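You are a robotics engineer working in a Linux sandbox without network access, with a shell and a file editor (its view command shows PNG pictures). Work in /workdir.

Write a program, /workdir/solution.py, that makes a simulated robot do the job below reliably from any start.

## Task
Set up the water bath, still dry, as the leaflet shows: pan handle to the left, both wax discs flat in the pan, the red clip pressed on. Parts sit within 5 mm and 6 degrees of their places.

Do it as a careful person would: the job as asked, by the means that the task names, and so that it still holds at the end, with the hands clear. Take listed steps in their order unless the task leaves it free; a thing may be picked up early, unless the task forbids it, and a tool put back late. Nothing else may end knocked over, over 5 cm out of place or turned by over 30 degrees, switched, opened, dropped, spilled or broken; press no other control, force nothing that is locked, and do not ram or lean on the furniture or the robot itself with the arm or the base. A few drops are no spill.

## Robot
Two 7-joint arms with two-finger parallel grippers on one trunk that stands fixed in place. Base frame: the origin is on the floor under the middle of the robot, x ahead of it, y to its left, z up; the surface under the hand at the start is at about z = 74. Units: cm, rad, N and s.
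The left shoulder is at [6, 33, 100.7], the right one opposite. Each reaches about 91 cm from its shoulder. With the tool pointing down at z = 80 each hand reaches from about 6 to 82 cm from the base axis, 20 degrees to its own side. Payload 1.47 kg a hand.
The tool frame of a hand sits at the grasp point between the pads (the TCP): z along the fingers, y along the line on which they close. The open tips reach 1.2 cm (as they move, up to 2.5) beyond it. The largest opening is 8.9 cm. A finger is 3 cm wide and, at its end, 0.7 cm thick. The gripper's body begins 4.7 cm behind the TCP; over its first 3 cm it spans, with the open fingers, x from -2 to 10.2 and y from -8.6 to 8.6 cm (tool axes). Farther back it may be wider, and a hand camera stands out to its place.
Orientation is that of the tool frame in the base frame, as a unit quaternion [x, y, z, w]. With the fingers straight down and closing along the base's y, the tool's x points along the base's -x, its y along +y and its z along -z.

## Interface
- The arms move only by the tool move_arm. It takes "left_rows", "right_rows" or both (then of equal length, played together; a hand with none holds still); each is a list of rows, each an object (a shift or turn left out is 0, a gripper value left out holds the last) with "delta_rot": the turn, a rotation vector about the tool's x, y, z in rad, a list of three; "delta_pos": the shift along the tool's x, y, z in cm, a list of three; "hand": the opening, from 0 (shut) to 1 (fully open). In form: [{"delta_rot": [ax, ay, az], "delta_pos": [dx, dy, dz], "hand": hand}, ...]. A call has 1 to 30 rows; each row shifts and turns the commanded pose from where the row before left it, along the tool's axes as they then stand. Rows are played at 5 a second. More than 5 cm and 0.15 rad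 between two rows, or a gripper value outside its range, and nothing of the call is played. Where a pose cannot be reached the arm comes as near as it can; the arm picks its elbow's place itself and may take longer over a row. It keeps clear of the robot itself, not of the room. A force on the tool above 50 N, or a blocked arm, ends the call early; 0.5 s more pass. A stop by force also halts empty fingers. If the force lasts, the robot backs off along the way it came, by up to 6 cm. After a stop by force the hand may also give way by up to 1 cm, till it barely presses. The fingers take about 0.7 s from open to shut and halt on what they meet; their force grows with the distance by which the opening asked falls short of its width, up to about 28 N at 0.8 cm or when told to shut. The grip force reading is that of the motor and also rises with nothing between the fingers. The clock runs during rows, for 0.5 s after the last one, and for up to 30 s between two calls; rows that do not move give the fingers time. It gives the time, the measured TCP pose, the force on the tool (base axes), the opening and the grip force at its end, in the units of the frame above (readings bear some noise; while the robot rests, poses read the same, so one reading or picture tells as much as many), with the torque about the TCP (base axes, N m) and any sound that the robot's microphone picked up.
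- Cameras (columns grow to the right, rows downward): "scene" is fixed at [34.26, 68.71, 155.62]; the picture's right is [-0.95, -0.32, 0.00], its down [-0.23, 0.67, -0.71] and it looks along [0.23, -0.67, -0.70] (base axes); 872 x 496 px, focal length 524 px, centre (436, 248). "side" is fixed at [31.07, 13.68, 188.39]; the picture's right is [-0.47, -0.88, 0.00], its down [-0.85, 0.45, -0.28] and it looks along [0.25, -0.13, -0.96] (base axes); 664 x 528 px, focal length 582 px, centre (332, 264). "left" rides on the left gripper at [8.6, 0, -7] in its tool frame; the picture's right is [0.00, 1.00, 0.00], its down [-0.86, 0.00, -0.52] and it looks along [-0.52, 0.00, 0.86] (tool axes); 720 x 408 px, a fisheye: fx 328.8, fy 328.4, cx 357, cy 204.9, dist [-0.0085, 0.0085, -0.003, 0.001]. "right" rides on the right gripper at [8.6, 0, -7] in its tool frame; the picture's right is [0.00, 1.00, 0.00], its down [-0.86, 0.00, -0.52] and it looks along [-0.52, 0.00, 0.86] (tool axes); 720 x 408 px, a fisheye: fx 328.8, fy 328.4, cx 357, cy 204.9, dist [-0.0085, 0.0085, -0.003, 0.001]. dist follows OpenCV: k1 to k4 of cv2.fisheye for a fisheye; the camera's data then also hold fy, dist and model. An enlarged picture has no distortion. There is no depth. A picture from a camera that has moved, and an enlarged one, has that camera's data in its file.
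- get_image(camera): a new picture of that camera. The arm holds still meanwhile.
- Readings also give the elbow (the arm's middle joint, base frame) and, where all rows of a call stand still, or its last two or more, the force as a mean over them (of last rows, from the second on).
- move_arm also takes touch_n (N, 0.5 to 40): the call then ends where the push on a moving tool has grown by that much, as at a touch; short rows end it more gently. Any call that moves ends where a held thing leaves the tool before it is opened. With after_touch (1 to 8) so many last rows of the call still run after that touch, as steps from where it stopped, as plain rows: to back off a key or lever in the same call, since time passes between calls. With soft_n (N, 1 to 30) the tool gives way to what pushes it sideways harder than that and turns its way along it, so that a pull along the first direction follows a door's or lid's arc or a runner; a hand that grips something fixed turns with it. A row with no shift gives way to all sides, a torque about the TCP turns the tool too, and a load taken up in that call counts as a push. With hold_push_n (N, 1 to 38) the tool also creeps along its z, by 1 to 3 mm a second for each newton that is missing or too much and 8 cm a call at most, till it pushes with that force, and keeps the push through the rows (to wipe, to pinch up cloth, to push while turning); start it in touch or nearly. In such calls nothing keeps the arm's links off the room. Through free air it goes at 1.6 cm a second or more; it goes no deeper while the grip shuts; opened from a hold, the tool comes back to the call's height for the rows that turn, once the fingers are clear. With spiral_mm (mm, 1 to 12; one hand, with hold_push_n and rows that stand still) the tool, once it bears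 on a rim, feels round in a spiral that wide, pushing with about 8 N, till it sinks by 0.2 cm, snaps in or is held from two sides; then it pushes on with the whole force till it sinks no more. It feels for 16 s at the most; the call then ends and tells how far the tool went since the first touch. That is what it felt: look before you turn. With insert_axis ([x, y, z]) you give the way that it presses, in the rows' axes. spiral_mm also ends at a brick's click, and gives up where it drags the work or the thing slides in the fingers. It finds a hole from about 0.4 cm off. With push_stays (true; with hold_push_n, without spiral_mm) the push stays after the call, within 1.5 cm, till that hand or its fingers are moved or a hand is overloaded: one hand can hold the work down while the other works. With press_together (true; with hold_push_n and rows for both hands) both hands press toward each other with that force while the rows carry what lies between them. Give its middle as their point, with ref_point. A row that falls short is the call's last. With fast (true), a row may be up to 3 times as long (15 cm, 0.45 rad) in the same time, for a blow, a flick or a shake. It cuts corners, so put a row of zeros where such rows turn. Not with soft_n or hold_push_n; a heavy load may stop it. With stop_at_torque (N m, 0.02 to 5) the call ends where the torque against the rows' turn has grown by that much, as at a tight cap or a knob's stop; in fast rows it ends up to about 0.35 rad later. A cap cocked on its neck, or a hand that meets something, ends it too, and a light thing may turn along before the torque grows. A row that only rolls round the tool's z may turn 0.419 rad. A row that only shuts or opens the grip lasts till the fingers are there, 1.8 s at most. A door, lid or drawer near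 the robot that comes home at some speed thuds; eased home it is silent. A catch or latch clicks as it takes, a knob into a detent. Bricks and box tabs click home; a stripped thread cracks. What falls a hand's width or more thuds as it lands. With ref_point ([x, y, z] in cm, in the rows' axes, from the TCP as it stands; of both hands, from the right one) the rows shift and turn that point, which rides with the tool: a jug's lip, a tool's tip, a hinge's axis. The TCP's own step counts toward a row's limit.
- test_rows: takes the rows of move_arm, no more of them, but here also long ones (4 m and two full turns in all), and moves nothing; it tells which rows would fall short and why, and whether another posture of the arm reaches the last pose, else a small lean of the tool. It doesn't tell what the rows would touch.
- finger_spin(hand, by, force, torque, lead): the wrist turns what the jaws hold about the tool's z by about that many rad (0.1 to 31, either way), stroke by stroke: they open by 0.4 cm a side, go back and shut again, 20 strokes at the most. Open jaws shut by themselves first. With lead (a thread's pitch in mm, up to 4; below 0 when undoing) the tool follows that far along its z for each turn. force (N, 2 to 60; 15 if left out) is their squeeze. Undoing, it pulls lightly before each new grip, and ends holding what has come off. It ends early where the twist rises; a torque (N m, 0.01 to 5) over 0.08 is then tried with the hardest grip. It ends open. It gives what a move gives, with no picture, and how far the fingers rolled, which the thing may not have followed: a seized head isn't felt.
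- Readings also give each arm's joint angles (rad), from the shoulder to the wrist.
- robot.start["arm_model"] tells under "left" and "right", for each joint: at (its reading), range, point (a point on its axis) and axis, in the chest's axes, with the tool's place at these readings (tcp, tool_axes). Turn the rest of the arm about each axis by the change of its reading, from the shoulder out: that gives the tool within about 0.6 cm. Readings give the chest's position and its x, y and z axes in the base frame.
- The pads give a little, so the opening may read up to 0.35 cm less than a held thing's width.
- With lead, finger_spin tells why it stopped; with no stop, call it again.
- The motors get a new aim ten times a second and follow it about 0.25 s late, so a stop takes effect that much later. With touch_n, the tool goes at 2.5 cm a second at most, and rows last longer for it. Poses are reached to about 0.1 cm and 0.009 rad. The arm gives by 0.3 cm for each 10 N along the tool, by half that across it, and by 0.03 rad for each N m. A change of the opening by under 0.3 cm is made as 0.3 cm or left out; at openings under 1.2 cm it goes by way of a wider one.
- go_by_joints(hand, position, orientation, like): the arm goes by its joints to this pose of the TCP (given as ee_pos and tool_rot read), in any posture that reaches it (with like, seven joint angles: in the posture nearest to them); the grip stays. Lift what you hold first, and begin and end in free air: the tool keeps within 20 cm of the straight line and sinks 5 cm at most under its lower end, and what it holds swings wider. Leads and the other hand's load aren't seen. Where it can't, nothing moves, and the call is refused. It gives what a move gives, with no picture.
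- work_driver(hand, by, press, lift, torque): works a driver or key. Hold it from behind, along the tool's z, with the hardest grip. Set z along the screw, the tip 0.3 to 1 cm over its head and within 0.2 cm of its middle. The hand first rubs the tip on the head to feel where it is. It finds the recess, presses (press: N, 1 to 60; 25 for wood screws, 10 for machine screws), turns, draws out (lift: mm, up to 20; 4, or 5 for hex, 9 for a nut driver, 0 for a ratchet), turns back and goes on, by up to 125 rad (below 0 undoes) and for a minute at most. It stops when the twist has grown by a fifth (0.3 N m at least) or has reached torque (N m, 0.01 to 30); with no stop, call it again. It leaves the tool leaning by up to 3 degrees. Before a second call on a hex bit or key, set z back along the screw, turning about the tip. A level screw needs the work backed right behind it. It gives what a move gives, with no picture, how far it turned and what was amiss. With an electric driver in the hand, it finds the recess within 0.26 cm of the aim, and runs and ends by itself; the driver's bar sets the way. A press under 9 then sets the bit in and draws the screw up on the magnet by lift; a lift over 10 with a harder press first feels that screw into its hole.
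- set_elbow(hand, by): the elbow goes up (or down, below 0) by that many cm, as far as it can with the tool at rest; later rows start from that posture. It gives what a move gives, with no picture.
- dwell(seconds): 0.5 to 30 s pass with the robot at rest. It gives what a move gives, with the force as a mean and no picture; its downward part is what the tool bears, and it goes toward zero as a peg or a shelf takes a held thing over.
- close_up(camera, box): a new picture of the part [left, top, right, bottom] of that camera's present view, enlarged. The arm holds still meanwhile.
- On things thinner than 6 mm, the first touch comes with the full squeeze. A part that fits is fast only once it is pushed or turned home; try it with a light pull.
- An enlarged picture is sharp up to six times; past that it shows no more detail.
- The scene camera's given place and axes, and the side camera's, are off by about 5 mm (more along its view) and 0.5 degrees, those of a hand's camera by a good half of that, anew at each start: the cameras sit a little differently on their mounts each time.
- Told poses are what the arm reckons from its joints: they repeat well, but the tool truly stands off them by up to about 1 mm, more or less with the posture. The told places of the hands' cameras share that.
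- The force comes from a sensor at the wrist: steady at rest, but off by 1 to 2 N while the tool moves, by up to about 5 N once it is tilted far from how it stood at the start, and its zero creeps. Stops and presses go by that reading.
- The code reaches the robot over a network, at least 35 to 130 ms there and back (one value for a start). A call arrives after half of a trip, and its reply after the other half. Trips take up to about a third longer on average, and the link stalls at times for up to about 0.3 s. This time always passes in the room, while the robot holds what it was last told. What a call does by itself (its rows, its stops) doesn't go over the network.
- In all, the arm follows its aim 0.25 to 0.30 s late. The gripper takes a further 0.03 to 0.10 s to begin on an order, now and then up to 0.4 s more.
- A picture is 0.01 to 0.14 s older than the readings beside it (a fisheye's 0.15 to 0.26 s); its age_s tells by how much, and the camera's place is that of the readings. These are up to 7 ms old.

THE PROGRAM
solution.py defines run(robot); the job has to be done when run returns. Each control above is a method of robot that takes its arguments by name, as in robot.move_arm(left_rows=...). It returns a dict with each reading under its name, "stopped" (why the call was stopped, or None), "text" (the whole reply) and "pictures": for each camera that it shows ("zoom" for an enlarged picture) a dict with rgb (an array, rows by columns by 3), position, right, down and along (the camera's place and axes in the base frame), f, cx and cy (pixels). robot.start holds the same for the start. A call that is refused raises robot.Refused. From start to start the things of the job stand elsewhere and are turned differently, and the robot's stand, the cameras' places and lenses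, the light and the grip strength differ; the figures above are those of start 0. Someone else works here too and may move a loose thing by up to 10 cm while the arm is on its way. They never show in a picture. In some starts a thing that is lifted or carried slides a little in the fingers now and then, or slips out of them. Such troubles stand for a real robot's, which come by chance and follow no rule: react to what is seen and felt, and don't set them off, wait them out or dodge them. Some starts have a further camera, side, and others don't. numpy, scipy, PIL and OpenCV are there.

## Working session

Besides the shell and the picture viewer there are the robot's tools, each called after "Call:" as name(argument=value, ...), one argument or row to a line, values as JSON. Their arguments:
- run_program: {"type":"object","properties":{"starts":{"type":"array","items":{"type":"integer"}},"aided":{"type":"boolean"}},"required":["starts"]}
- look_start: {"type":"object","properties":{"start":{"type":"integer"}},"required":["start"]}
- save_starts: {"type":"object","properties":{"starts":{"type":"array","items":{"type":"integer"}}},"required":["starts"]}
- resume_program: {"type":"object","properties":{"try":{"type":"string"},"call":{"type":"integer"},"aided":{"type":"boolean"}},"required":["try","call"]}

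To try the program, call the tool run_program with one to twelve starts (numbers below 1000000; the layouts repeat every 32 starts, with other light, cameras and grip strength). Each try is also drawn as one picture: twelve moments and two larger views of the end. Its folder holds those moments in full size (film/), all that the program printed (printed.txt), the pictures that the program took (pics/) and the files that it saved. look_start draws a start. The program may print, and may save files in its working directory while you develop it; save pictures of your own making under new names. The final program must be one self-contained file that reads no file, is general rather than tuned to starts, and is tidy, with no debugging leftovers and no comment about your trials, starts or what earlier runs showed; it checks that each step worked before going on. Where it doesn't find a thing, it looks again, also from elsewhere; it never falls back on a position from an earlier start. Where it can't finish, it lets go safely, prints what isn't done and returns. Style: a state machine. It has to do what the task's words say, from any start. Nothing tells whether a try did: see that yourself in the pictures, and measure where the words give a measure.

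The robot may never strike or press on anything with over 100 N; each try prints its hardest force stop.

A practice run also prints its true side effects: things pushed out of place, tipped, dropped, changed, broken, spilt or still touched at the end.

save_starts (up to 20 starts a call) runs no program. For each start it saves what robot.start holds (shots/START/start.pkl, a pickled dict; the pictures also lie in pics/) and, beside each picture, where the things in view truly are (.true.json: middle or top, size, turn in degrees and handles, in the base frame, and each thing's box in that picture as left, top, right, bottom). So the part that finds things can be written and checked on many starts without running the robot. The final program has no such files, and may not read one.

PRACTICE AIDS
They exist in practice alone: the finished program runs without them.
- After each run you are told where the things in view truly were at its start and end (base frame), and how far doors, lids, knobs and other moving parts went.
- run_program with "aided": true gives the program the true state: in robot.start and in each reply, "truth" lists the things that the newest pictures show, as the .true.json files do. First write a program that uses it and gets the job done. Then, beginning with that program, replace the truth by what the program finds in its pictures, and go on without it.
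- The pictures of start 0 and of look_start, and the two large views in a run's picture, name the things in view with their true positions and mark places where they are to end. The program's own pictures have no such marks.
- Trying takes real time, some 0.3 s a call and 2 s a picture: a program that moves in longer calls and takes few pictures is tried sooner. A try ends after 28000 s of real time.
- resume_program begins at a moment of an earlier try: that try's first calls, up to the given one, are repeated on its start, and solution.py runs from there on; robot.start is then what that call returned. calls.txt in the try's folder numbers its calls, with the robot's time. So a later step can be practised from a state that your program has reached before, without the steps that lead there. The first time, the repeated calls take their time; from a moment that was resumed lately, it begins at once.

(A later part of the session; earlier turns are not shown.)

```bash
cd /workdir; cat src/00_head.py src/10_geometry.py src/20_shapes.py
```

```text
"""Set up the water bath as its leaflet shows it.

The parts are found by fitting edge models to close-ups of the hand cameras.  Grasps and
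places are chosen against a collision and reach model, and a state machine puts the parts
on in the leaflet's order, checking each one.  Units: cm, N, rad.
"""
import heapq
import itertools
from contextlib import suppress
from dataclasses import dataclass, field
from enum import Enum, auto
from functools import cached_property, lru_cache

import cv2
import numpy as np
from scipy import ndimage
from scipy.spatial import ConvexHull
from scipy.spatial.transform import Rotation


# ---------------------------------------------------------------------------------------------
# Poses and solids
# ---------------------------------------------------------------------------------------------

EX, EY, EZ = np.eye(3)
DEG = np.pi / 180


def unit(v):
    v = np.asarray(v, float)
    return v / np.maximum(np.linalg.norm(v, axis=-1, keepdims=True), 1e-12)


def wrap(angle, period=2 * np.pi):
    return (angle + period / 2) % period - period / 2


def turn(rotvec):
    return Rotation.from_rotvec(rotvec).as_matrix()


def rotvec(R):
    return Rotation.from_matrix(R).as_rotvec()


def turn_onto(a, b):
    """The smallest rotation that takes direction a to direction b."""
    axis = np.cross(a, b)
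    if np.linalg.norm(axis) < 1e-9:
        axis = np.cross(a, EX if abs(a[0]) < 0.9 else EY)
    return turn(unit(axis) * angle_between(a, b))


def angle_between(a, b):
    return np.arccos(np.clip(np.sum(unit(a) * unit(b), axis=-1), -1, 1))


def pose(p=(0, 0, 0), R=None):
    T = np.eye(4)
    T[:3, 3] = p
    if R is not None:
        T[:3, :3] = R
    return T


def inverse(T):
    return pose(-T[:3, :3].T @ T[:3, 3], T[:3, :3].T)


def apply(T, points):
    return np.asarray(points, float) @ T[:3, :3].T + T[:3, 3]


def shifted(T, shift):
    return pose(T[:3, 3] + shift, T[:3, :3])


def nudged(T, step, about):
    """T shifted by step[:3] and turned by step[3:] about a point."""
    R = turn(step[3:])
    return pose(about + step[:3] + R @ (T[:3, 3] - about), R @ T[:3, :3])


def blend(a, b, share):
    return pose(a[:3, 3] + share * (b[:3, 3] - a[:3, 3]),
                a[:3, :3] @ turn(share * rotvec(a[:3, :3].T @ b[:3, :3])))


def separation(a, b):
    """The distance and the angle between two poses."""
    return np.linalg.norm(a[:3, 3] - b[:3, 3]), np.linalg.norm(rotvec(a[:3, :3].T @ b[:3, :3]))


def heading(T):
    return np.arctan2(T[1, 0], T[0, 0])


def tilt(T):
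    return angle_between(T[:3, 2], EZ)


def levelled(T, centre):
    """T turned about a point of its own frame till its z stands upright."""
    return nudged(T, np.concatenate([np.zeros(3), rotvec(turn_onto(T[:3, 2], EZ))]), apply(T, centre))


def ring_points(count):
    a = np.arange(count) * 2 * np.pi / count
    return np.stack([np.cos(a), np.sin(a), 0 * a], axis=1)


def edge_rows(points, tangent, face_a, face_b, crease):
    """Edge samples as rows: point, tangent, the normals of both faces, and whether the edge
    shows where it is no outline."""
    columns = [np.broadcast_to(c, np.shape(points)) for c in (points, tangent, face_a, face_b)]
    return np.hstack(columns + [np.full((len(points), 1), float(crease))])


def line_points(a, b, spacing):
    count = max(1, int(np.linalg.norm(b - a) / spacing + 0.37))
    return a + np.outer((np.arange(count) + 0.5) / count, b - a)


class Tube:
    """A hollow or full cylinder along z.  `rims` names the circles that show as edges: outer
    (o) or inner (i), top (t) or bottom (b)."""

    def __init__(self, inner, outer, z0, z1, at=(0, 0), rims="ot ob it ib", sides=True):
        self.inner, self.outer, self.z0, self.z1 = inner, outer, z0, z1
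        self.at = np.array([at[0], at[1], 0.0])
        self.rims, self.sides = rims.split(), sides

    def edges(self, spacing):
        rows = []
        for rim in self.rims:
            radius, side = (self.outer, 1) if rim[0] == "o" else (self.inner, -1)
            z, face = (self.z1, EZ) if rim[1] == "t" else (self.z0, -EZ)
            if radius > 0:
                out = ring_points(max(12, int(2 * np.pi * radius / spacing + 0.37)))
                rows.append(edge_rows(self.at + radius * out + z * EZ, np.cross(EZ, out),
                                      face, side * out, True))
        if self.sides:
            half = turn(EZ * np.pi / 64)
            for out in ring_points(64):
                foot = self.at + self.outer * out
                line = line_points(foot + self.z0 * EZ, foot + self.z1 * EZ, spacing)
                rows.append(edge_rows(line, EZ, half @ out, half.T @ out, False))
        return rows

    def distance(self, points):
        r = np.hypot(points[..., 0] - self.at[0], points[..., 1] - self.at[1])
        dr = np.maximum(r - self.outer, self.inner - r) if self.inner else r - self.outer
        dz = np.maximum(points[..., 2] - self.z1, self.z0 - points[..., 2])
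        return np.hypot(np.maximum(dr, 0), np.maximum(dz, 0)) + np.minimum(np.maximum(dr, dz), 0)

    def blocks(self, points, eye, grow):
        """Which of the lines from the points to the eye pass through the solid."""
        start, way = points - self.at, eye - points
        dz = np.where(np.abs(way[:, 2]) < 1e-9, 1e-9, way[:, 2])
        ta, tb = (self.z0 - grow - start[:, 2]) / dz, (self.z1 + grow - start[:, 2]) / dz
        a = np.sum(way[:, :2] ** 2, axis=1) + 1e-12
        mid = -np.sum(way[:, :2] * start[:, :2], axis=1) / a
        miss = np.sum((start[:, :2] + mid[:, None] * way[:, :2]) ** 2, axis=1)
        half = np.sqrt(np.maximum((self.outer + grow) ** 2 - miss, 0) / a)
        near = np.maximum(np.maximum(np.minimum(ta, tb), mid - half), 0)
        far = np.minimum(np.minimum(np.maximum(ta, tb), mid + half), 1)
        if not self.inner:
            return near < far
        half = np.sqrt(np.maximum((self.inner - grow) ** 2 - miss, 0) / a)
        return (near < far) & ((near < mid - half) | (far > mid + half))

    def outline(self):
        ring = self.at + self.outer * ring_points(24)
        return np.vstack([ring + self.z0 * EZ, ring + self.z1 * EZ])

    def skin(self, spacing):
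        spacing = min(spacing, 0.8)
        levels = np.linspace(self.z0, self.z1, int((self.z1 - self.z0) / spacing) + 2)
        radii = np.linspace(self.inner, self.outer, int((self.outer - self.inner) / spacing) + 2)
        circles = [(self.outer, z) for z in levels]
        circles += [(r, z) for r in radii[:-1] for z in (self.z0, self.z1)]
        return np.vstack([self.at + r * ring_points(int(2 * np.pi * r / spacing) + 4) + z * EZ
                          for r, z in circles])


class Hull:
    """The convex hull of some corners.  `shows` is "all", "outline" or "none"."""

    def __init__(self, corners, shows="all"):
        self.hull = ConvexHull(np.asarray(corners, float))
        self.planes = np.unique(np.round(self.hull.equations, 6), axis=0)
        self.shows = shows

    def _lines(self):
        hull = self.hull
        for i, (triangle, neighbours) in enumerate(zip(hull.simplices, hull.neighbors)):
            for k, j in enumerate(neighbours):
                na, nb = hull.equations[i, :3], hull.equations[j, :3]
                if i < j and na @ nb < 0.9999:
                    ends = sorted(np.delete(triangle, k))
                    yield ends, na, nb

    def edges(self, spacing):
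        rows = []
        if self.shows != "none":
            for ends, na, nb in sorted(self._lines(), key=lambda line: line[0]):
                a, b = self.hull.points[ends]
                if np.linalg.norm(b - a) > spacing / 2:
                    rows.append(edge_rows(line_points(a, b, spacing), unit(b - a), na, nb,
                                          self.shows == "all" and na @ nb < 0.6))
        return rows

    def distance(self, points):
        return np.max(points @ self.planes[:, :3].T + self.planes[:, 3], axis=-1)

    def blocks(self, points, eye, grow):
        height = points @ self.planes[:, :3].T + self.planes[:, 3] - grow
        rate = (eye - points) @ self.planes[:, :3].T
        t = -height / np.where(np.abs(rate) < 1e-9, 1e-9, rate)
        leaving = rate > -1e-9
        near = np.maximum(np.where(leaving, 0, t).max(axis=1), 0)
        far = np.minimum(np.where(leaving, t, 1).min(axis=1), 1)
        return near < far

    def outline(self):
        return self.hull.points[self.hull.vertices]

    def skin(self, spacing):
        points = [self.outline()]
        points += [line_points(*self.hull.points[ends], spacing) for ends, _, _ in self._lines()]
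        for a, b, c in self.hull.points[self.hull.simplices]:
            n = int(np.sqrt(np.linalg.norm(np.cross(b - a, c - a))) / spacing) + 1
            points += [[a + (b - a) * i / n + (c - a) * j / n]
                       for i in range(1, n) for j in range(1, n - i + 1)]
        return np.vstack(points)


def box_corners(x, y, z):
    return np.array(list(itertools.product(x, y, z)), float)


def box(x, y, z, shows="all", bevel=0.0, yaw=0.0):
    """A box between pairs of limits, its edges cut back by `bevel`, turned about z."""
    if bevel:
        limits = np.sort([x, y, z], axis=1)
        inset = limits + [bevel, -bevel]
        corners = np.vstack([box_corners(*[limits[k] if k == axis else inset[k] for k in range(3)])
                             for axis in range(3)])
    else:
        corners = box_corners(x, y, z)
    return Hull(corners @ turn(EZ * yaw).T, shows)


def prism(outline, z0, z1, shows="all"):
    return Hull([(x, y, z) for x, y in outline for z in (z0, z1)], shows)


def both(value):
    return -value, value


class Shape:
    """A rigid thing: solids in its own frame, with samples of its edges and of its skin.
    `marks` add edges but no matter."""

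    def __init__(self, solids, spacing=0.4, marks=()):
        self.solids, self.spacing, self.marks = list(solids), spacing, list(marks)
        outlines = [solid.outline() for solid in self.solids]
        self.bounds = [(o.min(axis=0), o.max(axis=0)) for o in outlines]
        self.outline = np.vstack(outlines)
        self.centre = (self.outline.min(axis=0) + self.outline.max(axis=0)) / 2
        self.radius = np.linalg.norm(self.outline - self.centre, axis=1).max()

    @cached_property
    def edges(self):
        return np.vstack([rows for solid in self.solids + self.marks
                          for rows in solid.edges(self.spacing)])

    @cached_property
    def skin(self):
        return np.vstack([solid.skin(np.clip(np.linalg.norm(high - low) / 12, 0.4, 2.5))
                          for solid, (low, high) in zip(self.solids, self.bounds)])

    def gap_to(self, points, most):
        """The least distance from the points to the shape, up to `most`."""
        points = points[np.sum((points - self.centre) ** 2, axis=1) < (self.radius + most) ** 2]
        for solid, (low, high) in zip(self.solids, self.bounds):
            near = points[np.all((points > low - abs(most)) & (points < high + abs(most)), axis=1)]
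            if len(near):
                most = min(most, solid.distance(near).min())
        return most

    def blocks(self, points, eye, grow):
        way = eye - points
        along = np.sum((self.centre - points) * way, axis=1) / np.sum(way ** 2, axis=1)
        nearest = points + np.clip(along, 0, 1)[:, None] * way
        near = np.linalg.norm(nearest - self.centre, axis=1) < self.radius + grow
        hidden = np.zeros(len(points), bool)
        if near.any():
            hidden[near] = np.any([s.blocks(points[near], eye, grow) for s in self.solids], axis=0)
        return hidden


def clearance(shape, T, things, most):
    """The least distance, up to `most`, between a shape at pose T and (shape, pose) pairs."""
    centre, least = apply(T, shape.centre), most
    for other, place in things:
        if np.linalg.norm(apply(place, other.centre) - centre) < shape.radius + other.radius + least:
            relative = inverse(place) @ T
            gap = other.gap_to(apply(relative, shape.skin), max(least, 1.0))
            if gap < 1.0 and other.radius < 20:
                gap = shape.gap_to(apply(inverse(relative), other.skin), gap)
            least = min(least, gap)
    return least

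# ---------------------------------------------------------------------------------------------
# The things and the hand.  A part's origin is the middle of its foot.  In the finished bath all
# parts have the warmer's axes: x to the robot's right, y away from it.
# ---------------------------------------------------------------------------------------------

PLATE_TOP, BOARD_THICKNESS = 5.75, 1.3
TAB_X, TAB_TOP = 4.635, 10.2
SLOT_X, EYE_X, CLIP_TOP = 0.962, -0.83, 2.2
STEM_LENGTH = 7.6

WARMER = Shape([Tube(0, 6.43, 4.9, PLATE_TOP - 0.1, rims="ot", sides=False),
                box(both(7.47), both(7.47), (0.53, 4.92), "outline", bevel=0.5),
                box((2.4, 4.5), (-8.8, -7.4), (1.4, 3.5), "none")], 0.5)
BOARD = Shape([box(both(38), (-17, 15), (-BOARD_THICKNESS, 0))], 1.0)
TABLE = Shape([box(both(90), (-21, 60), (-9, -BOARD_THICKNESS), "none")])
BLOCK = Shape([box((12, 15), (8, 11), (0, 4.6))], 0.2)
PEG = Shape([box((14.35, 14.65), (0.8, 2.2), (0, 1.9))], 0.1)


def leaflet_shape(half_width, height=26.5):
    """The leaning leaflet; its origin is the middle of its front lower edge."""
    depth = 0.71 * height
    face = [(x, y, z) for x in both(half_width) for y, z in ((0, 0), (depth, height))]
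    return Shape([Hull(face + [(x, depth + 1, 0) for x in both(half_width)], "outline")], 1.0)


LEAFLET = leaflet_shape(21)
LEAFLET_ROOM, LEAFLET_ROOM_PLACE = leaflet_shape(38), pose((0, 16, -BOARD_THICKNESS))

POT = Shape([Tube(6.9, 7.16, 5.7, 5.92, rims="ot it", sides=False),
             Tube(6.9, 7.05, 0.5, 5.7, rims=""),
             Tube(0, 6.9, 0, 0.25, rims="", sides=False)]
            + [box(both(1.54), (s * 7.0, s * 8.73), (3.75, 5.1), "outline", bevel=0.15)
               for s in both(1)], 0.5)
TRIVET = Shape([Tube(2.575, 3.79, 0, 1.62)]
               + [box((3.5, 6.5), both(0.27), (0, 1.6), yaw=k * 120 * DEG) for k in range(3)], 0.3)
COLLAR = Shape([Tube(4.58, 7.6, 0.8, 1.04, rims="ot it", sides=False),
                Tube(6.2, 6.7, 0, 0.8, rims="", sides=False)]
               + [Tube(0, 0.78, 1.04, 2.72, at=(0, s * 6.4), rims="ot") for s in both(1)], 0.4,
               marks=[Tube(4.39, 5, 0.75, 1, rims="ib", sides=False)])
PAN = Shape([Tube(4.23, 4.485, 8.2, 8.41, rims="ot it", sides=False),
             Tube(4.1, 4.21, 0.3, 8.2, rims=""),
             Tube(0, 4.1, 0, 0.22, rims="", sides=False),
             Hull(np.vstack([box_corners((4.487, 4.783), both(0.68), (7.86, TAB_TOP - 0.18)),
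                             box_corners((4.487, 4.783), both(0.5), (TAB_TOP,))])),
             box((-14.45, -5.83), both(0.87), (7.14, 8.51), "outline", bevel=0.25),
             box((-6, -4.3), both(0.59), (7.75, 7.98))], 0.25,
            marks=[Tube(3.93, 5, 0.27, 1, rims="ib", sides=False)])
DISC = Shape([Tube(0, 2.6, 0.15, 1.45, sides=False), Tube(0, 2.45, 0, 1.6, sides=False)], 0.3)
CLIP = Shape([box((0.274, 1.65), both(1.18), (0, CLIP_TOP)),
              prism([(x, s * y) for x, y in ((0.32, 0.8), (-1.23, 0.8), (-1.63, 0.4))
                     for s in both(1)], 1.03, CLIP_TOP + 0.03)], 0.12,
             marks=[Tube(0, 0.47, 1, CLIP_TOP + 0.03, at=(EYE_X, 0), rims="ot", sides=False)])
THERMOMETER = Shape([Tube(0, 1.89, 0, 1.22), Tube(0, 0.42, -0.8, 0.02, rims=""),
                     Tube(0, 0.14, 0.5 - STEM_LENGTH, -0.5, rims=""),
                     Hull(np.vstack([0.14 * ring_points(12) + (0.5 - STEM_LENGTH) * EZ,
                                     [-STEM_LENGTH * EZ]]), "outline")], 0.2)

FULL_GAP, PAD_CORNER = 8.9, 1.4
CAMERA_MOUNT = pose((8.625, 0, -7.09), turn(-31.144 * DEG * EY) @ turn(90 * DEG * EZ))
HAND_BODY = Hull(np.vstack([box_corners(both(2.3), both(5.05), (-4.7,)),
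                            box_corners(both(3.8), both(5.05), (-16,))]), "none")
WRIST = [box((-5.8, -3.3), both(1.6), (-12, -8.2), "none"),
         Hull(apply(CAMERA_MOUNT, box_corners(both(1.5), both(1.5), (-2.9, 0.2))), "none"),
         Hull(np.vstack([box_corners((3, 4), both(0.7), (-13.2, -11.6)),
                         box_corners((8.5, 10), both(0.7), (-10, -8.2))]), "none"),
         Tube(0, 4.8, -21, -15, rims="", sides=False),
         prism(10 * ring_points(8)[:, :2], -30, -20, "none")]


def finger_reach(gap):
    """How far the fingertips stand beyond the TCP at an opening."""
    return np.sqrt(5.5 ** 2 - (gap / 2 - 0.9) ** 2) - 3.04


def finger_solids(gap, side):
    y, tip = gap / 2, finger_reach(gap)

    def slab(half_outline, y0, y1):
        return Hull([(s * x, side * (y + dy), tip - depth) for x, depth in half_outline
                     for s in both(1) for dy in (y0, y1)], "outline")

    def link(joints, radius, half_width, shows):
        return Hull([(x, side * (cy + a), cz + b) for x in both(half_width) for cy, cz in joints
                     for a, b, _ in radius * ring_points(12)], shows)

    pivot = (y + 2.6, tip - 6.05)
    inner_pivot = (y + 1.09, tip - 4.58)
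    swing = unit(np.subtract(pivot, (3.5, -9.09)))
    knuckle = pivot + 1.6 * swing[::-1] * [1, -1] - 0.5 * swing
    return [slab([(1.57, 3.99), (1.57, 0.37), (1.46, 0.11), (1.2, 0)], 0.2, 0.69),
            slab([(1.545, 3.86), (1.545, 0.33), (1.3, 0.09)], 0.01, 0.2),
            slab([(0.73, 4.2), (0.73, 1.38), (0.63, 1.01), (0.37, 0.75), (0, 0.65)], 0.69, 1.4),
            link([inner_pivot, (2, -7.59)], 0.6, 1.32, "outline"),
            link([inner_pivot, pivot], 0.68, 0.9, "none"),
            link([pivot, knuckle, (4.5, -9.09)], 0.7, 0.7, "none")]


@lru_cache(maxsize=None)
def _hand_shape(gap, whole):
    return Shape(finger_solids(gap, 1) + finger_solids(gap, -1) + [HAND_BODY] + WRIST * whole, 0.15)


def fingers_shape(gap):
    """What the hand's own camera can see of it."""
    return _hand_shape(round(float(gap), 2), False)


def hand_shape(gap):
    """All that must keep clear of things."""
    return _hand_shape(round(float(gap), 1), True)
```

```bash
cd /workdir; cat src/30_edges.py src/40_search.py
```

```text
# ---------------------------------------------------------------------------------------------
# Fitting shapes to pictures
# ---------------------------------------------------------------------------------------------

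class View:
    """An undistorted picture, the pose of its camera and what is known to stand in its way."""

    def __init__(self, picture, camera, covers=()):
        self.f, self.centre = picture["f"], np.array([picture["cx"], picture["cy"]]) - 0.5
        self.camera, self.covers = camera, list(covers)
        self.rgb = picture["rgb"]
        self.size = np.array(self.rgb.shape[1::-1])
        self.smooth = cv2.GaussianBlur(self.rgb.astype(np.float32), (0, 0), 0.8)

    @property
    def eye(self):
        return self.camera[:3, 3]

    def project(self, points):
        """Pixels and depths of points of the base frame."""
        local = (points - self.eye) @ self.camera[:3, :3]
        depth = np.maximum(local[..., 2], 1e-3)
        return self.centre + self.f * local[..., :2] / depth[..., None], depth

    def rays(self, pixels):
        flat = (np.asarray(pixels, float) - self.centre) / self.f
        local = np.concatenate([flat, np.ones(flat.shape[:-1] + (1,))], axis=-1)
        return unit(local @ self.camera[:3, :3].T)

    def on_level(self, pixels, z):
        rays = self.rays(pixels)
        return self.eye + rays * ((z - self.eye[2]) / np.minimum(rays[..., 2:], -1e-3))

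    def holds(self, pixels, border=3):
        return np.all((pixels > border) & (pixels < self.size - 1 - border), axis=-1)

    def sees(self, points, others=()):
        """Which points lie in the picture with nothing in front of them."""
        seen = self.holds(self.project(points)[0])
        seen[seen] = in_sight(points[seen], self.eye, self.covers + list(others))
        return seen


def in_sight(points, eye, things):
    """Which points none of the things hides from an eye."""
    seen = np.ones(len(points), bool)
    for shape, T in things:
        back = inverse(T)
        seen[seen] = ~shape.blocks(apply(back, points[seen]), apply(back, eye), 0.05)
    return seen


def sample(image, pixels):
    pixels = pixels.astype(np.float32)
    return cv2.remap(image, pixels[..., 0], pixels[..., 1], cv2.INTER_LINEAR,
                     borderMode=cv2.BORDER_REPLICATE)


def facing_edges(shape, eye):
    """Indices of the edge samples of a shape that show from a point of its own frame."""
    edges = shape.edges
    sight = unit(eye - edges[:, :3])
    front_a = np.sum(sight * edges[:, 6:9], axis=1) > 0
    front_b = np.sum(sight * edges[:, 9:12], axis=1) > 0
    end_on = np.abs(np.sum(sight * edges[:, 3:6], axis=1)) > 0.97
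    index = np.flatnonzero(((front_a != front_b) | (front_a & (edges[:, 12] > 0))) & ~end_on)
    return index[~shape.blocks(edges[index, :3], eye, -0.02)]


def visible_edges(shape, T, view, others=()):
    """Indices of the edge samples of a shape at pose T that show in a view."""
    index = facing_edges(shape, apply(inverse(T), view.eye))
    return index[view.sees(apply(T, shape.edges[index, :3]), others)]


def project_edges(edges, T, view):
    """Points, pixels, the edges' normals in the picture, and depths."""
    points = apply(T, edges[:, :3])
    pixels, depth = view.project(points)
    ahead = view.project(points + 0.01 * edges[:, 3:6] @ T[:3, :3].T)[0]
    along = unit(ahead - pixels)
    return points, pixels, along[:, ::-1] * [-1, 1], depth


def find_steps(view, pixels, normals, reach):
    """Steps of colour along each normal: their offsets in pixels and weights from 0 to 1."""
    offsets = np.arange(-reach - 2, reach + 3)
    along = normals[:, ::-1] * [1, -1]
    line = pixels[:, None] + offsets[None, :, None] * normals[:, None]
    profile = sum(sample(view.smooth, line + k * along[:, None]) for k in (-3, -1.5, 0, 1.5, 3)) / 5
    rise = profile[:, 2:] - profile[:, :-2]
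    slope = np.linalg.norm(rise, axis=2)
    contrast = np.linalg.norm(rise[:, 1:-1] / (profile[:, 2:-2] + 25), axis=2)
    before, here, after = slope[:, :-2], slope[:, 1:-1], slope[:, 2:]
    peak = (here > before) & (here >= after)
    where = offsets[2:-2] + 0.5 * (before - after) / np.minimum(before - 2 * here + after, -1e-6)
    weight = np.where(peak, contrast ** 2 / (contrast ** 2 + 0.09 ** 2), 0)
    return np.where(peak, where, 0), weight


def pixel_rates(view, points, normals, depth, about):
    """How far each edge moves along its normal for a shift and a turn about a point."""
    flat = (view.project(points)[0] - view.centre) / view.f
    local = np.column_stack([normals, -np.sum(normals * flat, axis=1)]) * (view.f / depth)[:, None]
    rate = local @ view.camera[:3, :3].T
    return np.hstack([rate, np.cross(points - about, rate)])


def match(where, weight, shift, sigma):
    """For each sample, the miss to the steps near it and how much to trust that."""
    miss = where - shift[:, None]
    near = weight * np.exp(-0.5 * (miss / sigma[:, None]) ** 2)
    total = near.sum(axis=1)
    return (near * miss).sum(axis=1) / (total + 1e-9), total / (total + 0.15), near.max(axis=1)


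FREE = np.diag([1, 1, 1, 5, 5, 5.0])
LEVEL = np.diag([1, 1, 1, 1e8, 1e8, 5.0])
SLIDING = np.diag([1, 1, 1e6, 1e8, 1e8, 5.0])
SHIFTING = np.diag([1, 1, 1e6, 1e9, 1e9, 1e9])
IN_FINGERS = np.diag([1, 100, 1, 300, 5, 300.0])


@dataclass
class Fit:
    pose: np.ndarray
    score: float = 0.0
    count: int = 0
    scores: list = field(default_factory=list)
    spread: float = np.inf


def fit_shape(shape, start, views, others=(), blur=(0.4, 0.2, 0.1, 0.05, 0.03), hold=None):
    """Move a shape from `start` till its edges lie on those of the views.  `blur` lists the
    shrinking search widths in cm; `hold` is a 6 x 6 stiffness that ties the pose to `start`."""
    T = start
    about = apply(start, shape.centre)
    hold = FREE if hold is None else hold
    normal = hold
    for width in blur:
        batches = []
        for view in views:
            index = visible_edges(shape, T, view, others)
            if len(index) >= 5:
                points, pixels, normals, depth = project_edges(shape.edges[index], T, view)
                sigma = np.maximum(width * view.f / depth, 0.9)
                steps = find_steps(view, pixels, normals, int(min(3 * sigma.max() + 1, 70)))
                batches.append((pixel_rates(view, points, normals, depth, about), sigma, *steps))
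        if not batches:
            return Fit(T)
        moved = T @ inverse(start)
        gone = np.concatenate([apply(moved, about) - about, rotvec(moved[:3, :3])])
        step = np.zeros(6)
        for _ in range(7):
            normal, right = hold.astype(float), -hold @ (gone + step)
            for rates, sigma, where, weight in batches:
                miss, trust, _ = match(where, weight, rates @ step, sigma)
                weighted = rates.T * (0.25 * trust / sigma ** 2)
                normal, right = normal + weighted @ rates, right + weighted @ miss
            step = step + 1.4 * np.linalg.solve(normal, right)
        T = nudged(T, step, about)
    fit = rate_shape(shape, T, views, others)
    fit.spread = np.sqrt(np.linalg.eigvalsh(np.linalg.inv(normal)[:3, :3])[-1])
    return fit


def rate_shape(shape, T, views, others=(), width=0.04):
    """The share of a shape's visible edges that the views bear out."""
    fit, total = Fit(T), 0.0
    for view in views:
        index = visible_edges(shape, T, view, others)
        if len(index) < 5:
            fit.scores.append(np.nan)
            continue
        _, pixels, normals, depth = project_edges(shape.edges[index], T, view)
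        sigma = np.maximum(width * view.f / depth, 1.0)
        steps = find_steps(view, pixels, normals, int(min(3 * sigma.max() + 1, 70)))
        support = match(*steps, np.zeros(len(index)), sigma)[2]
        fit.scores.append(support.mean())
        fit.count += len(index)
        total += support.sum()
    fit.score = total / max(fit.count, 1)
    return fit


# ---------------------------------------------------------------------------------------------
# Searching for things
# ---------------------------------------------------------------------------------------------

LEAST_WORTH, SURE_WORTH = 0.46, 0.56
DIRECTIONS = 6
TEAL, RED, MAROON, GREY, NOT_GREY = DIRECTIONS + np.arange(5)


def ramp(value, zero, one):
    return np.clip((value - zero) / (one - zero), 0, 1)


def colour_shares(image):
    """How much each pixel is of each colour."""
    r, g, b = np.moveaxis(image + 2, -1, 0)
    grey = ramp(np.minimum(np.minimum(r, g), b) / np.maximum(np.maximum(r, g), b), 0.6, 0.78)
    return [ramp(np.minimum(g, b) / r, 1.2, 1.55), ramp(g / r, 0.62, 0.52),
            ramp(g / r, 0.82, 0.72) * ramp(b / g, 0.7, 0.8), grey, 1 - grey]


def edge_shares(image):
    """How strong an edge each pixel has, for each direction."""
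    dx, dy = (cv2.Sobel(image, cv2.CV_32F, *order) / (4 * (image + 25)) for order in ((1, 0), (0, 1)))
    plain, skew = np.sum(dx * dx - dy * dy, axis=2), np.sum(2 * dx * dy, axis=2)
    power, normal = np.hypot(plain, skew), np.arctan2(skew, plain) / 2
    strength = power / (power + 0.2 ** 2)
    off = [np.abs(wrap(normal - k * np.pi / DIRECTIONS, np.pi)) for k in range(DIRECTIONS)]
    return [cv2.dilate(strength * ramp(angle, 32 * DEG, 17 * DEG), np.ones((3, 3))) for angle in off]


class Evidence:
    """Edges and colours that several views agree on, as maps of level slices through a box."""

    CELL, SLICE = 0.25, 0.4

    def __init__(self, views, low, high):
        self.low, self.size = np.array(low), (np.subtract(high, low)[:2] / self.CELL).astype(int)
        self.sheets = [self._sheet(view, np.array(high)) for view in views]
        self.slices = {}

    def _scale(self, eye, z):
        return (eye[2] - self.low[2]) / max(eye[2] - z, 0.4 * (eye[2] - self.low[2]))

    def _sheet(self, view, high):
        """A view's maps on the floor of the box; higher slices are these, scaled about the eye."""
        foot, corners = view.eye[:2], np.array([self.low[:2], high[:2]])
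        corners = np.vstack([corners, foot + (corners - foot) * self._scale(view.eye, high[2])])
        first = np.maximum(corners.min(axis=0), foot - 60)
        size = ((np.minimum(corners.max(axis=0), foot + 60) - first).clip(1) + 1).astype(int)

        def floor(per_cm):
            x, y = np.meshgrid(*[first[k] + (np.arange(size[k] * per_cm) + 0.5) / per_cm for k in (0, 1)])
            return np.stack([x, y, np.full_like(x, self.low[2])], axis=-1)

        image = sample(view.smooth, view.project(floor(8))[0])
        seen = view.sees(floor(1).reshape(-1, 3)).reshape(size[::-1]).astype(np.float32)
        maps = edge_shares(image) + colour_shares(image) + [np.ones(image.shape[:2])]
        cells = tuple((size / self.CELL).astype(int))
        seen = cv2.resize(cv2.erode(seen, np.ones((2, 2))), cells)
        return view.eye, first, [seen * cv2.resize(m.astype(np.float32), cells, interpolation=cv2.INTER_AREA)
                                 for m in maps]

    def slice(self, index):
        if index not in self.slices:
            total = 0
            for eye, first, maps in self.sheets:
                scale = self._scale(eye, self.low[2] + index * self.SLICE)
                origin = (eye[:2] + (self.low[:2] - eye[:2]) * scale - first) / self.CELL - 0.5
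                warp = np.column_stack([scale * np.eye(2), origin])
                total = total + np.array([cv2.warpAffine(
                    m, warp, tuple(self.size), flags=cv2.INTER_LINEAR | cv2.WARP_INVERSE_MAP) for m in maps])
            self.slices[index] = total[:-1] / (total[-1] + 0.15)
        return self.slices[index]

    def _cells(self, points):
        return np.rint(points / [self.CELL, self.CELL, self.SLICE]).astype(int)

    def sweep(self, template, z):
        """A template's score at each cell of the level z."""
        points, channels, weights = template
        score, (w, h) = np.zeros(self.size[::-1], np.float32), self.size
        for (x, y, level), channel, weight in zip(self._cells(points + (z - self.low[2]) * EZ), channels, weights):
            part = score[max(-y, 0):h - max(y, 0), max(-x, 0):w - max(x, 0)]
            part += float(weight) * self.slice(level)[channel, max(y, 0):h + min(y, 0), max(x, 0):w + min(x, 0)]
        return score

    def score(self, template, place):
        points, channels, weights = template
        return sum(weight * self.slice(level)[channel, y, x]
                   for (x, y, level), channel, weight in zip(self._cells(points + place - self.low), channels, weights)
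                   if 0 <= x < self.size[0] and 0 <= y < self.size[1])

    def place(self, row, column, z):
        return np.array([self.low[0] + column * self.CELL, self.low[1] + row * self.CELL, z])


@dataclass(eq=False)
class Looks:
    """How to search for a thing.  Its `core` is swept in each of the `stances`; where that is
    only its round part, the `spins` about its axis are tried at the best places.  `paint` lists
    (colour, points that lie behind it)."""
    shape: Shape
    stances: list
    paint: list
    core: Shape = None
    spins: tuple = (0.0,)
    spun_paint: tuple = ()
    odd_stances: tuple = ()

    def template(self, R, whole):
        """Points about the thing's origin as it shows from above, with their maps and weights."""
        shape = self.shape if whole or self.core is None else self.core
        edges = shape.edges[facing_edges(shape, shape.centre + 500 * R[2])]
        edges = edges[np.unique(np.linspace(0, len(edges) - 1, 200 if whole else 64).astype(int))]
        along = edges[:, 3:6] @ R.T
        channels = np.rint(np.arctan2(along[:, 0], -along[:, 1]) * DIRECTIONS / np.pi) % DIRECTIONS
        points, weights = [edges[:, :3]], np.full(len(edges), 0.65 / len(edges))
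        paint = list(self.paint) + list(self.spun_paint) * whole
        for colour, spots in paint:
            points.append(spots)
            channels = np.append(channels, [colour] * len(spots))
            weights = np.append(weights, [0.35 / len(paint) / len(spots)] * len(spots))
        return np.vstack(points) @ R.T, channels.astype(int), weights

    def painted(self, T, views, others):
        """The share of the thing's colour that the views bear out."""
        share = 1.0
        for colour, spots in self.paint + list(self.spun_paint):
            spots = apply(T, spots)
            seen = np.vstack([sample(view.smooth, view.project(spots)[0][None])[0, view.sees(spots, others)]
                              for view in views])
            if len(seen) and colour != NOT_GREY:
                share = min(share, colour_shares(seen)[colour - DIRECTIONS].mean())
        return share


def candidates(looks, evidence, grounds, stances, count):
    """Rough poses, best first, of a thing whose lowest point lies at one of the `grounds`."""
    best = np.zeros(evidence.size[::-1], np.float32)
    which, tried = np.zeros(best.shape, int), []
    core = looks.core or looks.shape
    for R in stances:
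        template = looks.template(R, False)
        for ground in grounds:
            z = ground - (core.outline @ R[2]).min()
            score = evidence.sweep(template, z)
            which[score > best] = len(tried)
            np.maximum(best, score, out=best)
            tried.append((R, z))
    for _ in range(count):
        row, column = np.unravel_index(best.argmax(), best.shape)
        R, z = tried[which[row, column]]
        place = evidence.place(row, column, z)
        spun = [R @ turn(spin * EZ) for spin in looks.spins]
        if len(spun) > 1:
            R = max(spun, key=lambda S: evidence.score(looks.template(S, True), place))
        yield pose(place, R)
        cv2.circle(best, (int(column), int(row)), int(0.5 * core.radius / evidence.CELL), 0, -1)


def overlaps(shape, T, others):
    """Whether a shape at pose T would share its room with another thing."""
    return any(separation(T, place)[0] < 0.8 for other, place in others if other is shape) \
        or clearance(shape, T, others, 0) < -0.6


def search(looks, views, areas, others, hold=None):
    """The best fit of a thing in some views, or None.  `areas` pairs evidence with the heights
    at which the thing may lie there."""
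    best, best_worth = None, LEAST_WORTH
    for stances, (evidence, grounds) in itertools.product((looks.stances, looks.odd_stances), areas):
        for T in candidates(looks, evidence, grounds, stances, 4) if stances else ():
            fit = fit_shape(looks.shape, T, views, others, (0.35, 0.25, 0.15, 0.1), hold)
            worth = fit.score * np.sqrt(looks.painted(fit.pose, views, others))
            if worth > best_worth and fit.count > 30 and not overlaps(looks.shape, fit.pose, others):
                best, best_worth = fit, worth
        if best_worth > SURE_WORTH:
            break
    return best


def yaws(count, period=2 * np.pi):
    return np.arange(count) * period / count


def leaning(degrees, count):
    """Stances of a round thing whose axis leans by so many degrees, in `count` directions."""
    return [turn(yaw * EZ) @ turn(d * DEG * EY) for d in degrees for yaw in yaws(count if d % 180 else 1)]


def spots_along(a, b, count):
    return np.linspace(a, b, count)


def spots_round(radius, z):
    return radius * ring_points(8) + z * EZ


def round_part(shape, solids):
    return Shape(shape.solids[:solids], shape.spacing)


CLIP_FALLS = [turn(a * DEG * axis) for a, axis in ((90, EX), (-90, EX), (180, EX), (90, EY), (-28, EY))]

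WARMER_LOOKS = Looks(WARMER, [np.eye(3)], [(GREY, spots_round(4, 5.6))], round_part(WARMER, 1),
                     yaws(30, np.pi / 2) - 0.75 * np.pi)
LEAFLET_LOOKS = Looks(LEAFLET, [turn(yaw * DEG * EZ) for yaw in range(-120, -59, 2)],
                      [(GREY, spots_along((-20, 0.7, 1), (20, 0.7, 1), 9)),
                       (NOT_GREY, spots_along((-20, -1, 0), (20, -1, 0), 9))]
                      + [(NOT_GREY, spots_along((x, 0, 0), (x, 3.5, 5), 3)) for x in both(22)],
                      leaflet_shape(21, 7))
POT_LOOKS = Looks(POT, leaning((0, 7), 8), [(GREY, spots_round(4.5, 5.5))], round_part(POT, 3),
                  yaws(30, np.pi), odd_stances=leaning((16, 28), 12))
TRIVET_LOOKS = Looks(TRIVET, leaning((0, 12), 8), [(GREY, spots_round(3.2, 1.2))], round_part(TRIVET, 1),
                     yaws(30, 2 * np.pi / 3), odd_stances=leaning((25, 40, 55), 12))
COLLAR_LOOKS = Looks(COLLAR, leaning((0, 7), 8), [(GREY, spots_round(5.3, 1))], round_part(COLLAR, 2),
                     yaws(36, np.pi), odd_stances=leaning((15, 25, 35), 12))
PAN_LOOKS = Looks(PAN, leaning((0, 10), 8), [(GREY, spots_round(2.5, 7.5))], round_part(PAN, 3), yaws(72),
                  [(MAROON, spots_along((-13.5, 0, 7.9), (-6.5, 0, 7.9), 8))],
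                  leaning((22, 34, 46, 58, 72, 88), 24))
DISC_LOOKS = Looks(DISC, leaning((0, 27), 8), [(TEAL, spots_round(1.9, 0.9))],
                   odd_stances=leaning((55, 88), 16))
CLIP_LOOKS = Looks(CLIP, [turn(yaw * EZ) for yaw in yaws(24)],
                   [(RED, np.array([(0.9, -0.8, 1.6), (0.9, 0.8, 1.6), (0.9, 0, 0.6), (1.3, 0, 1.8),
                                    (0, -0.4, 1.7), (0, 0.4, 1.7), (-1.4, 0, 1.7)]))],
                   odd_stances=[turn(yaw * EZ) @ R for R in CLIP_FALLS for yaw in yaws(24)])
THERMOMETER_LOOKS = Looks(THERMOMETER, leaning((90,), 90),
                          [(GREY, spots_along((0, 0, -6.8), (0, 0, -0.5), 8)), (GREY, spots_round(1, 0.6))]
                          + [(NOT_GREY, spots_along((0, y, -7), (0, y, -2), 5)) for y in both(0.8)],
                          odd_stances=leaning((180,), 1) + leaning((66, 77), 72))
```

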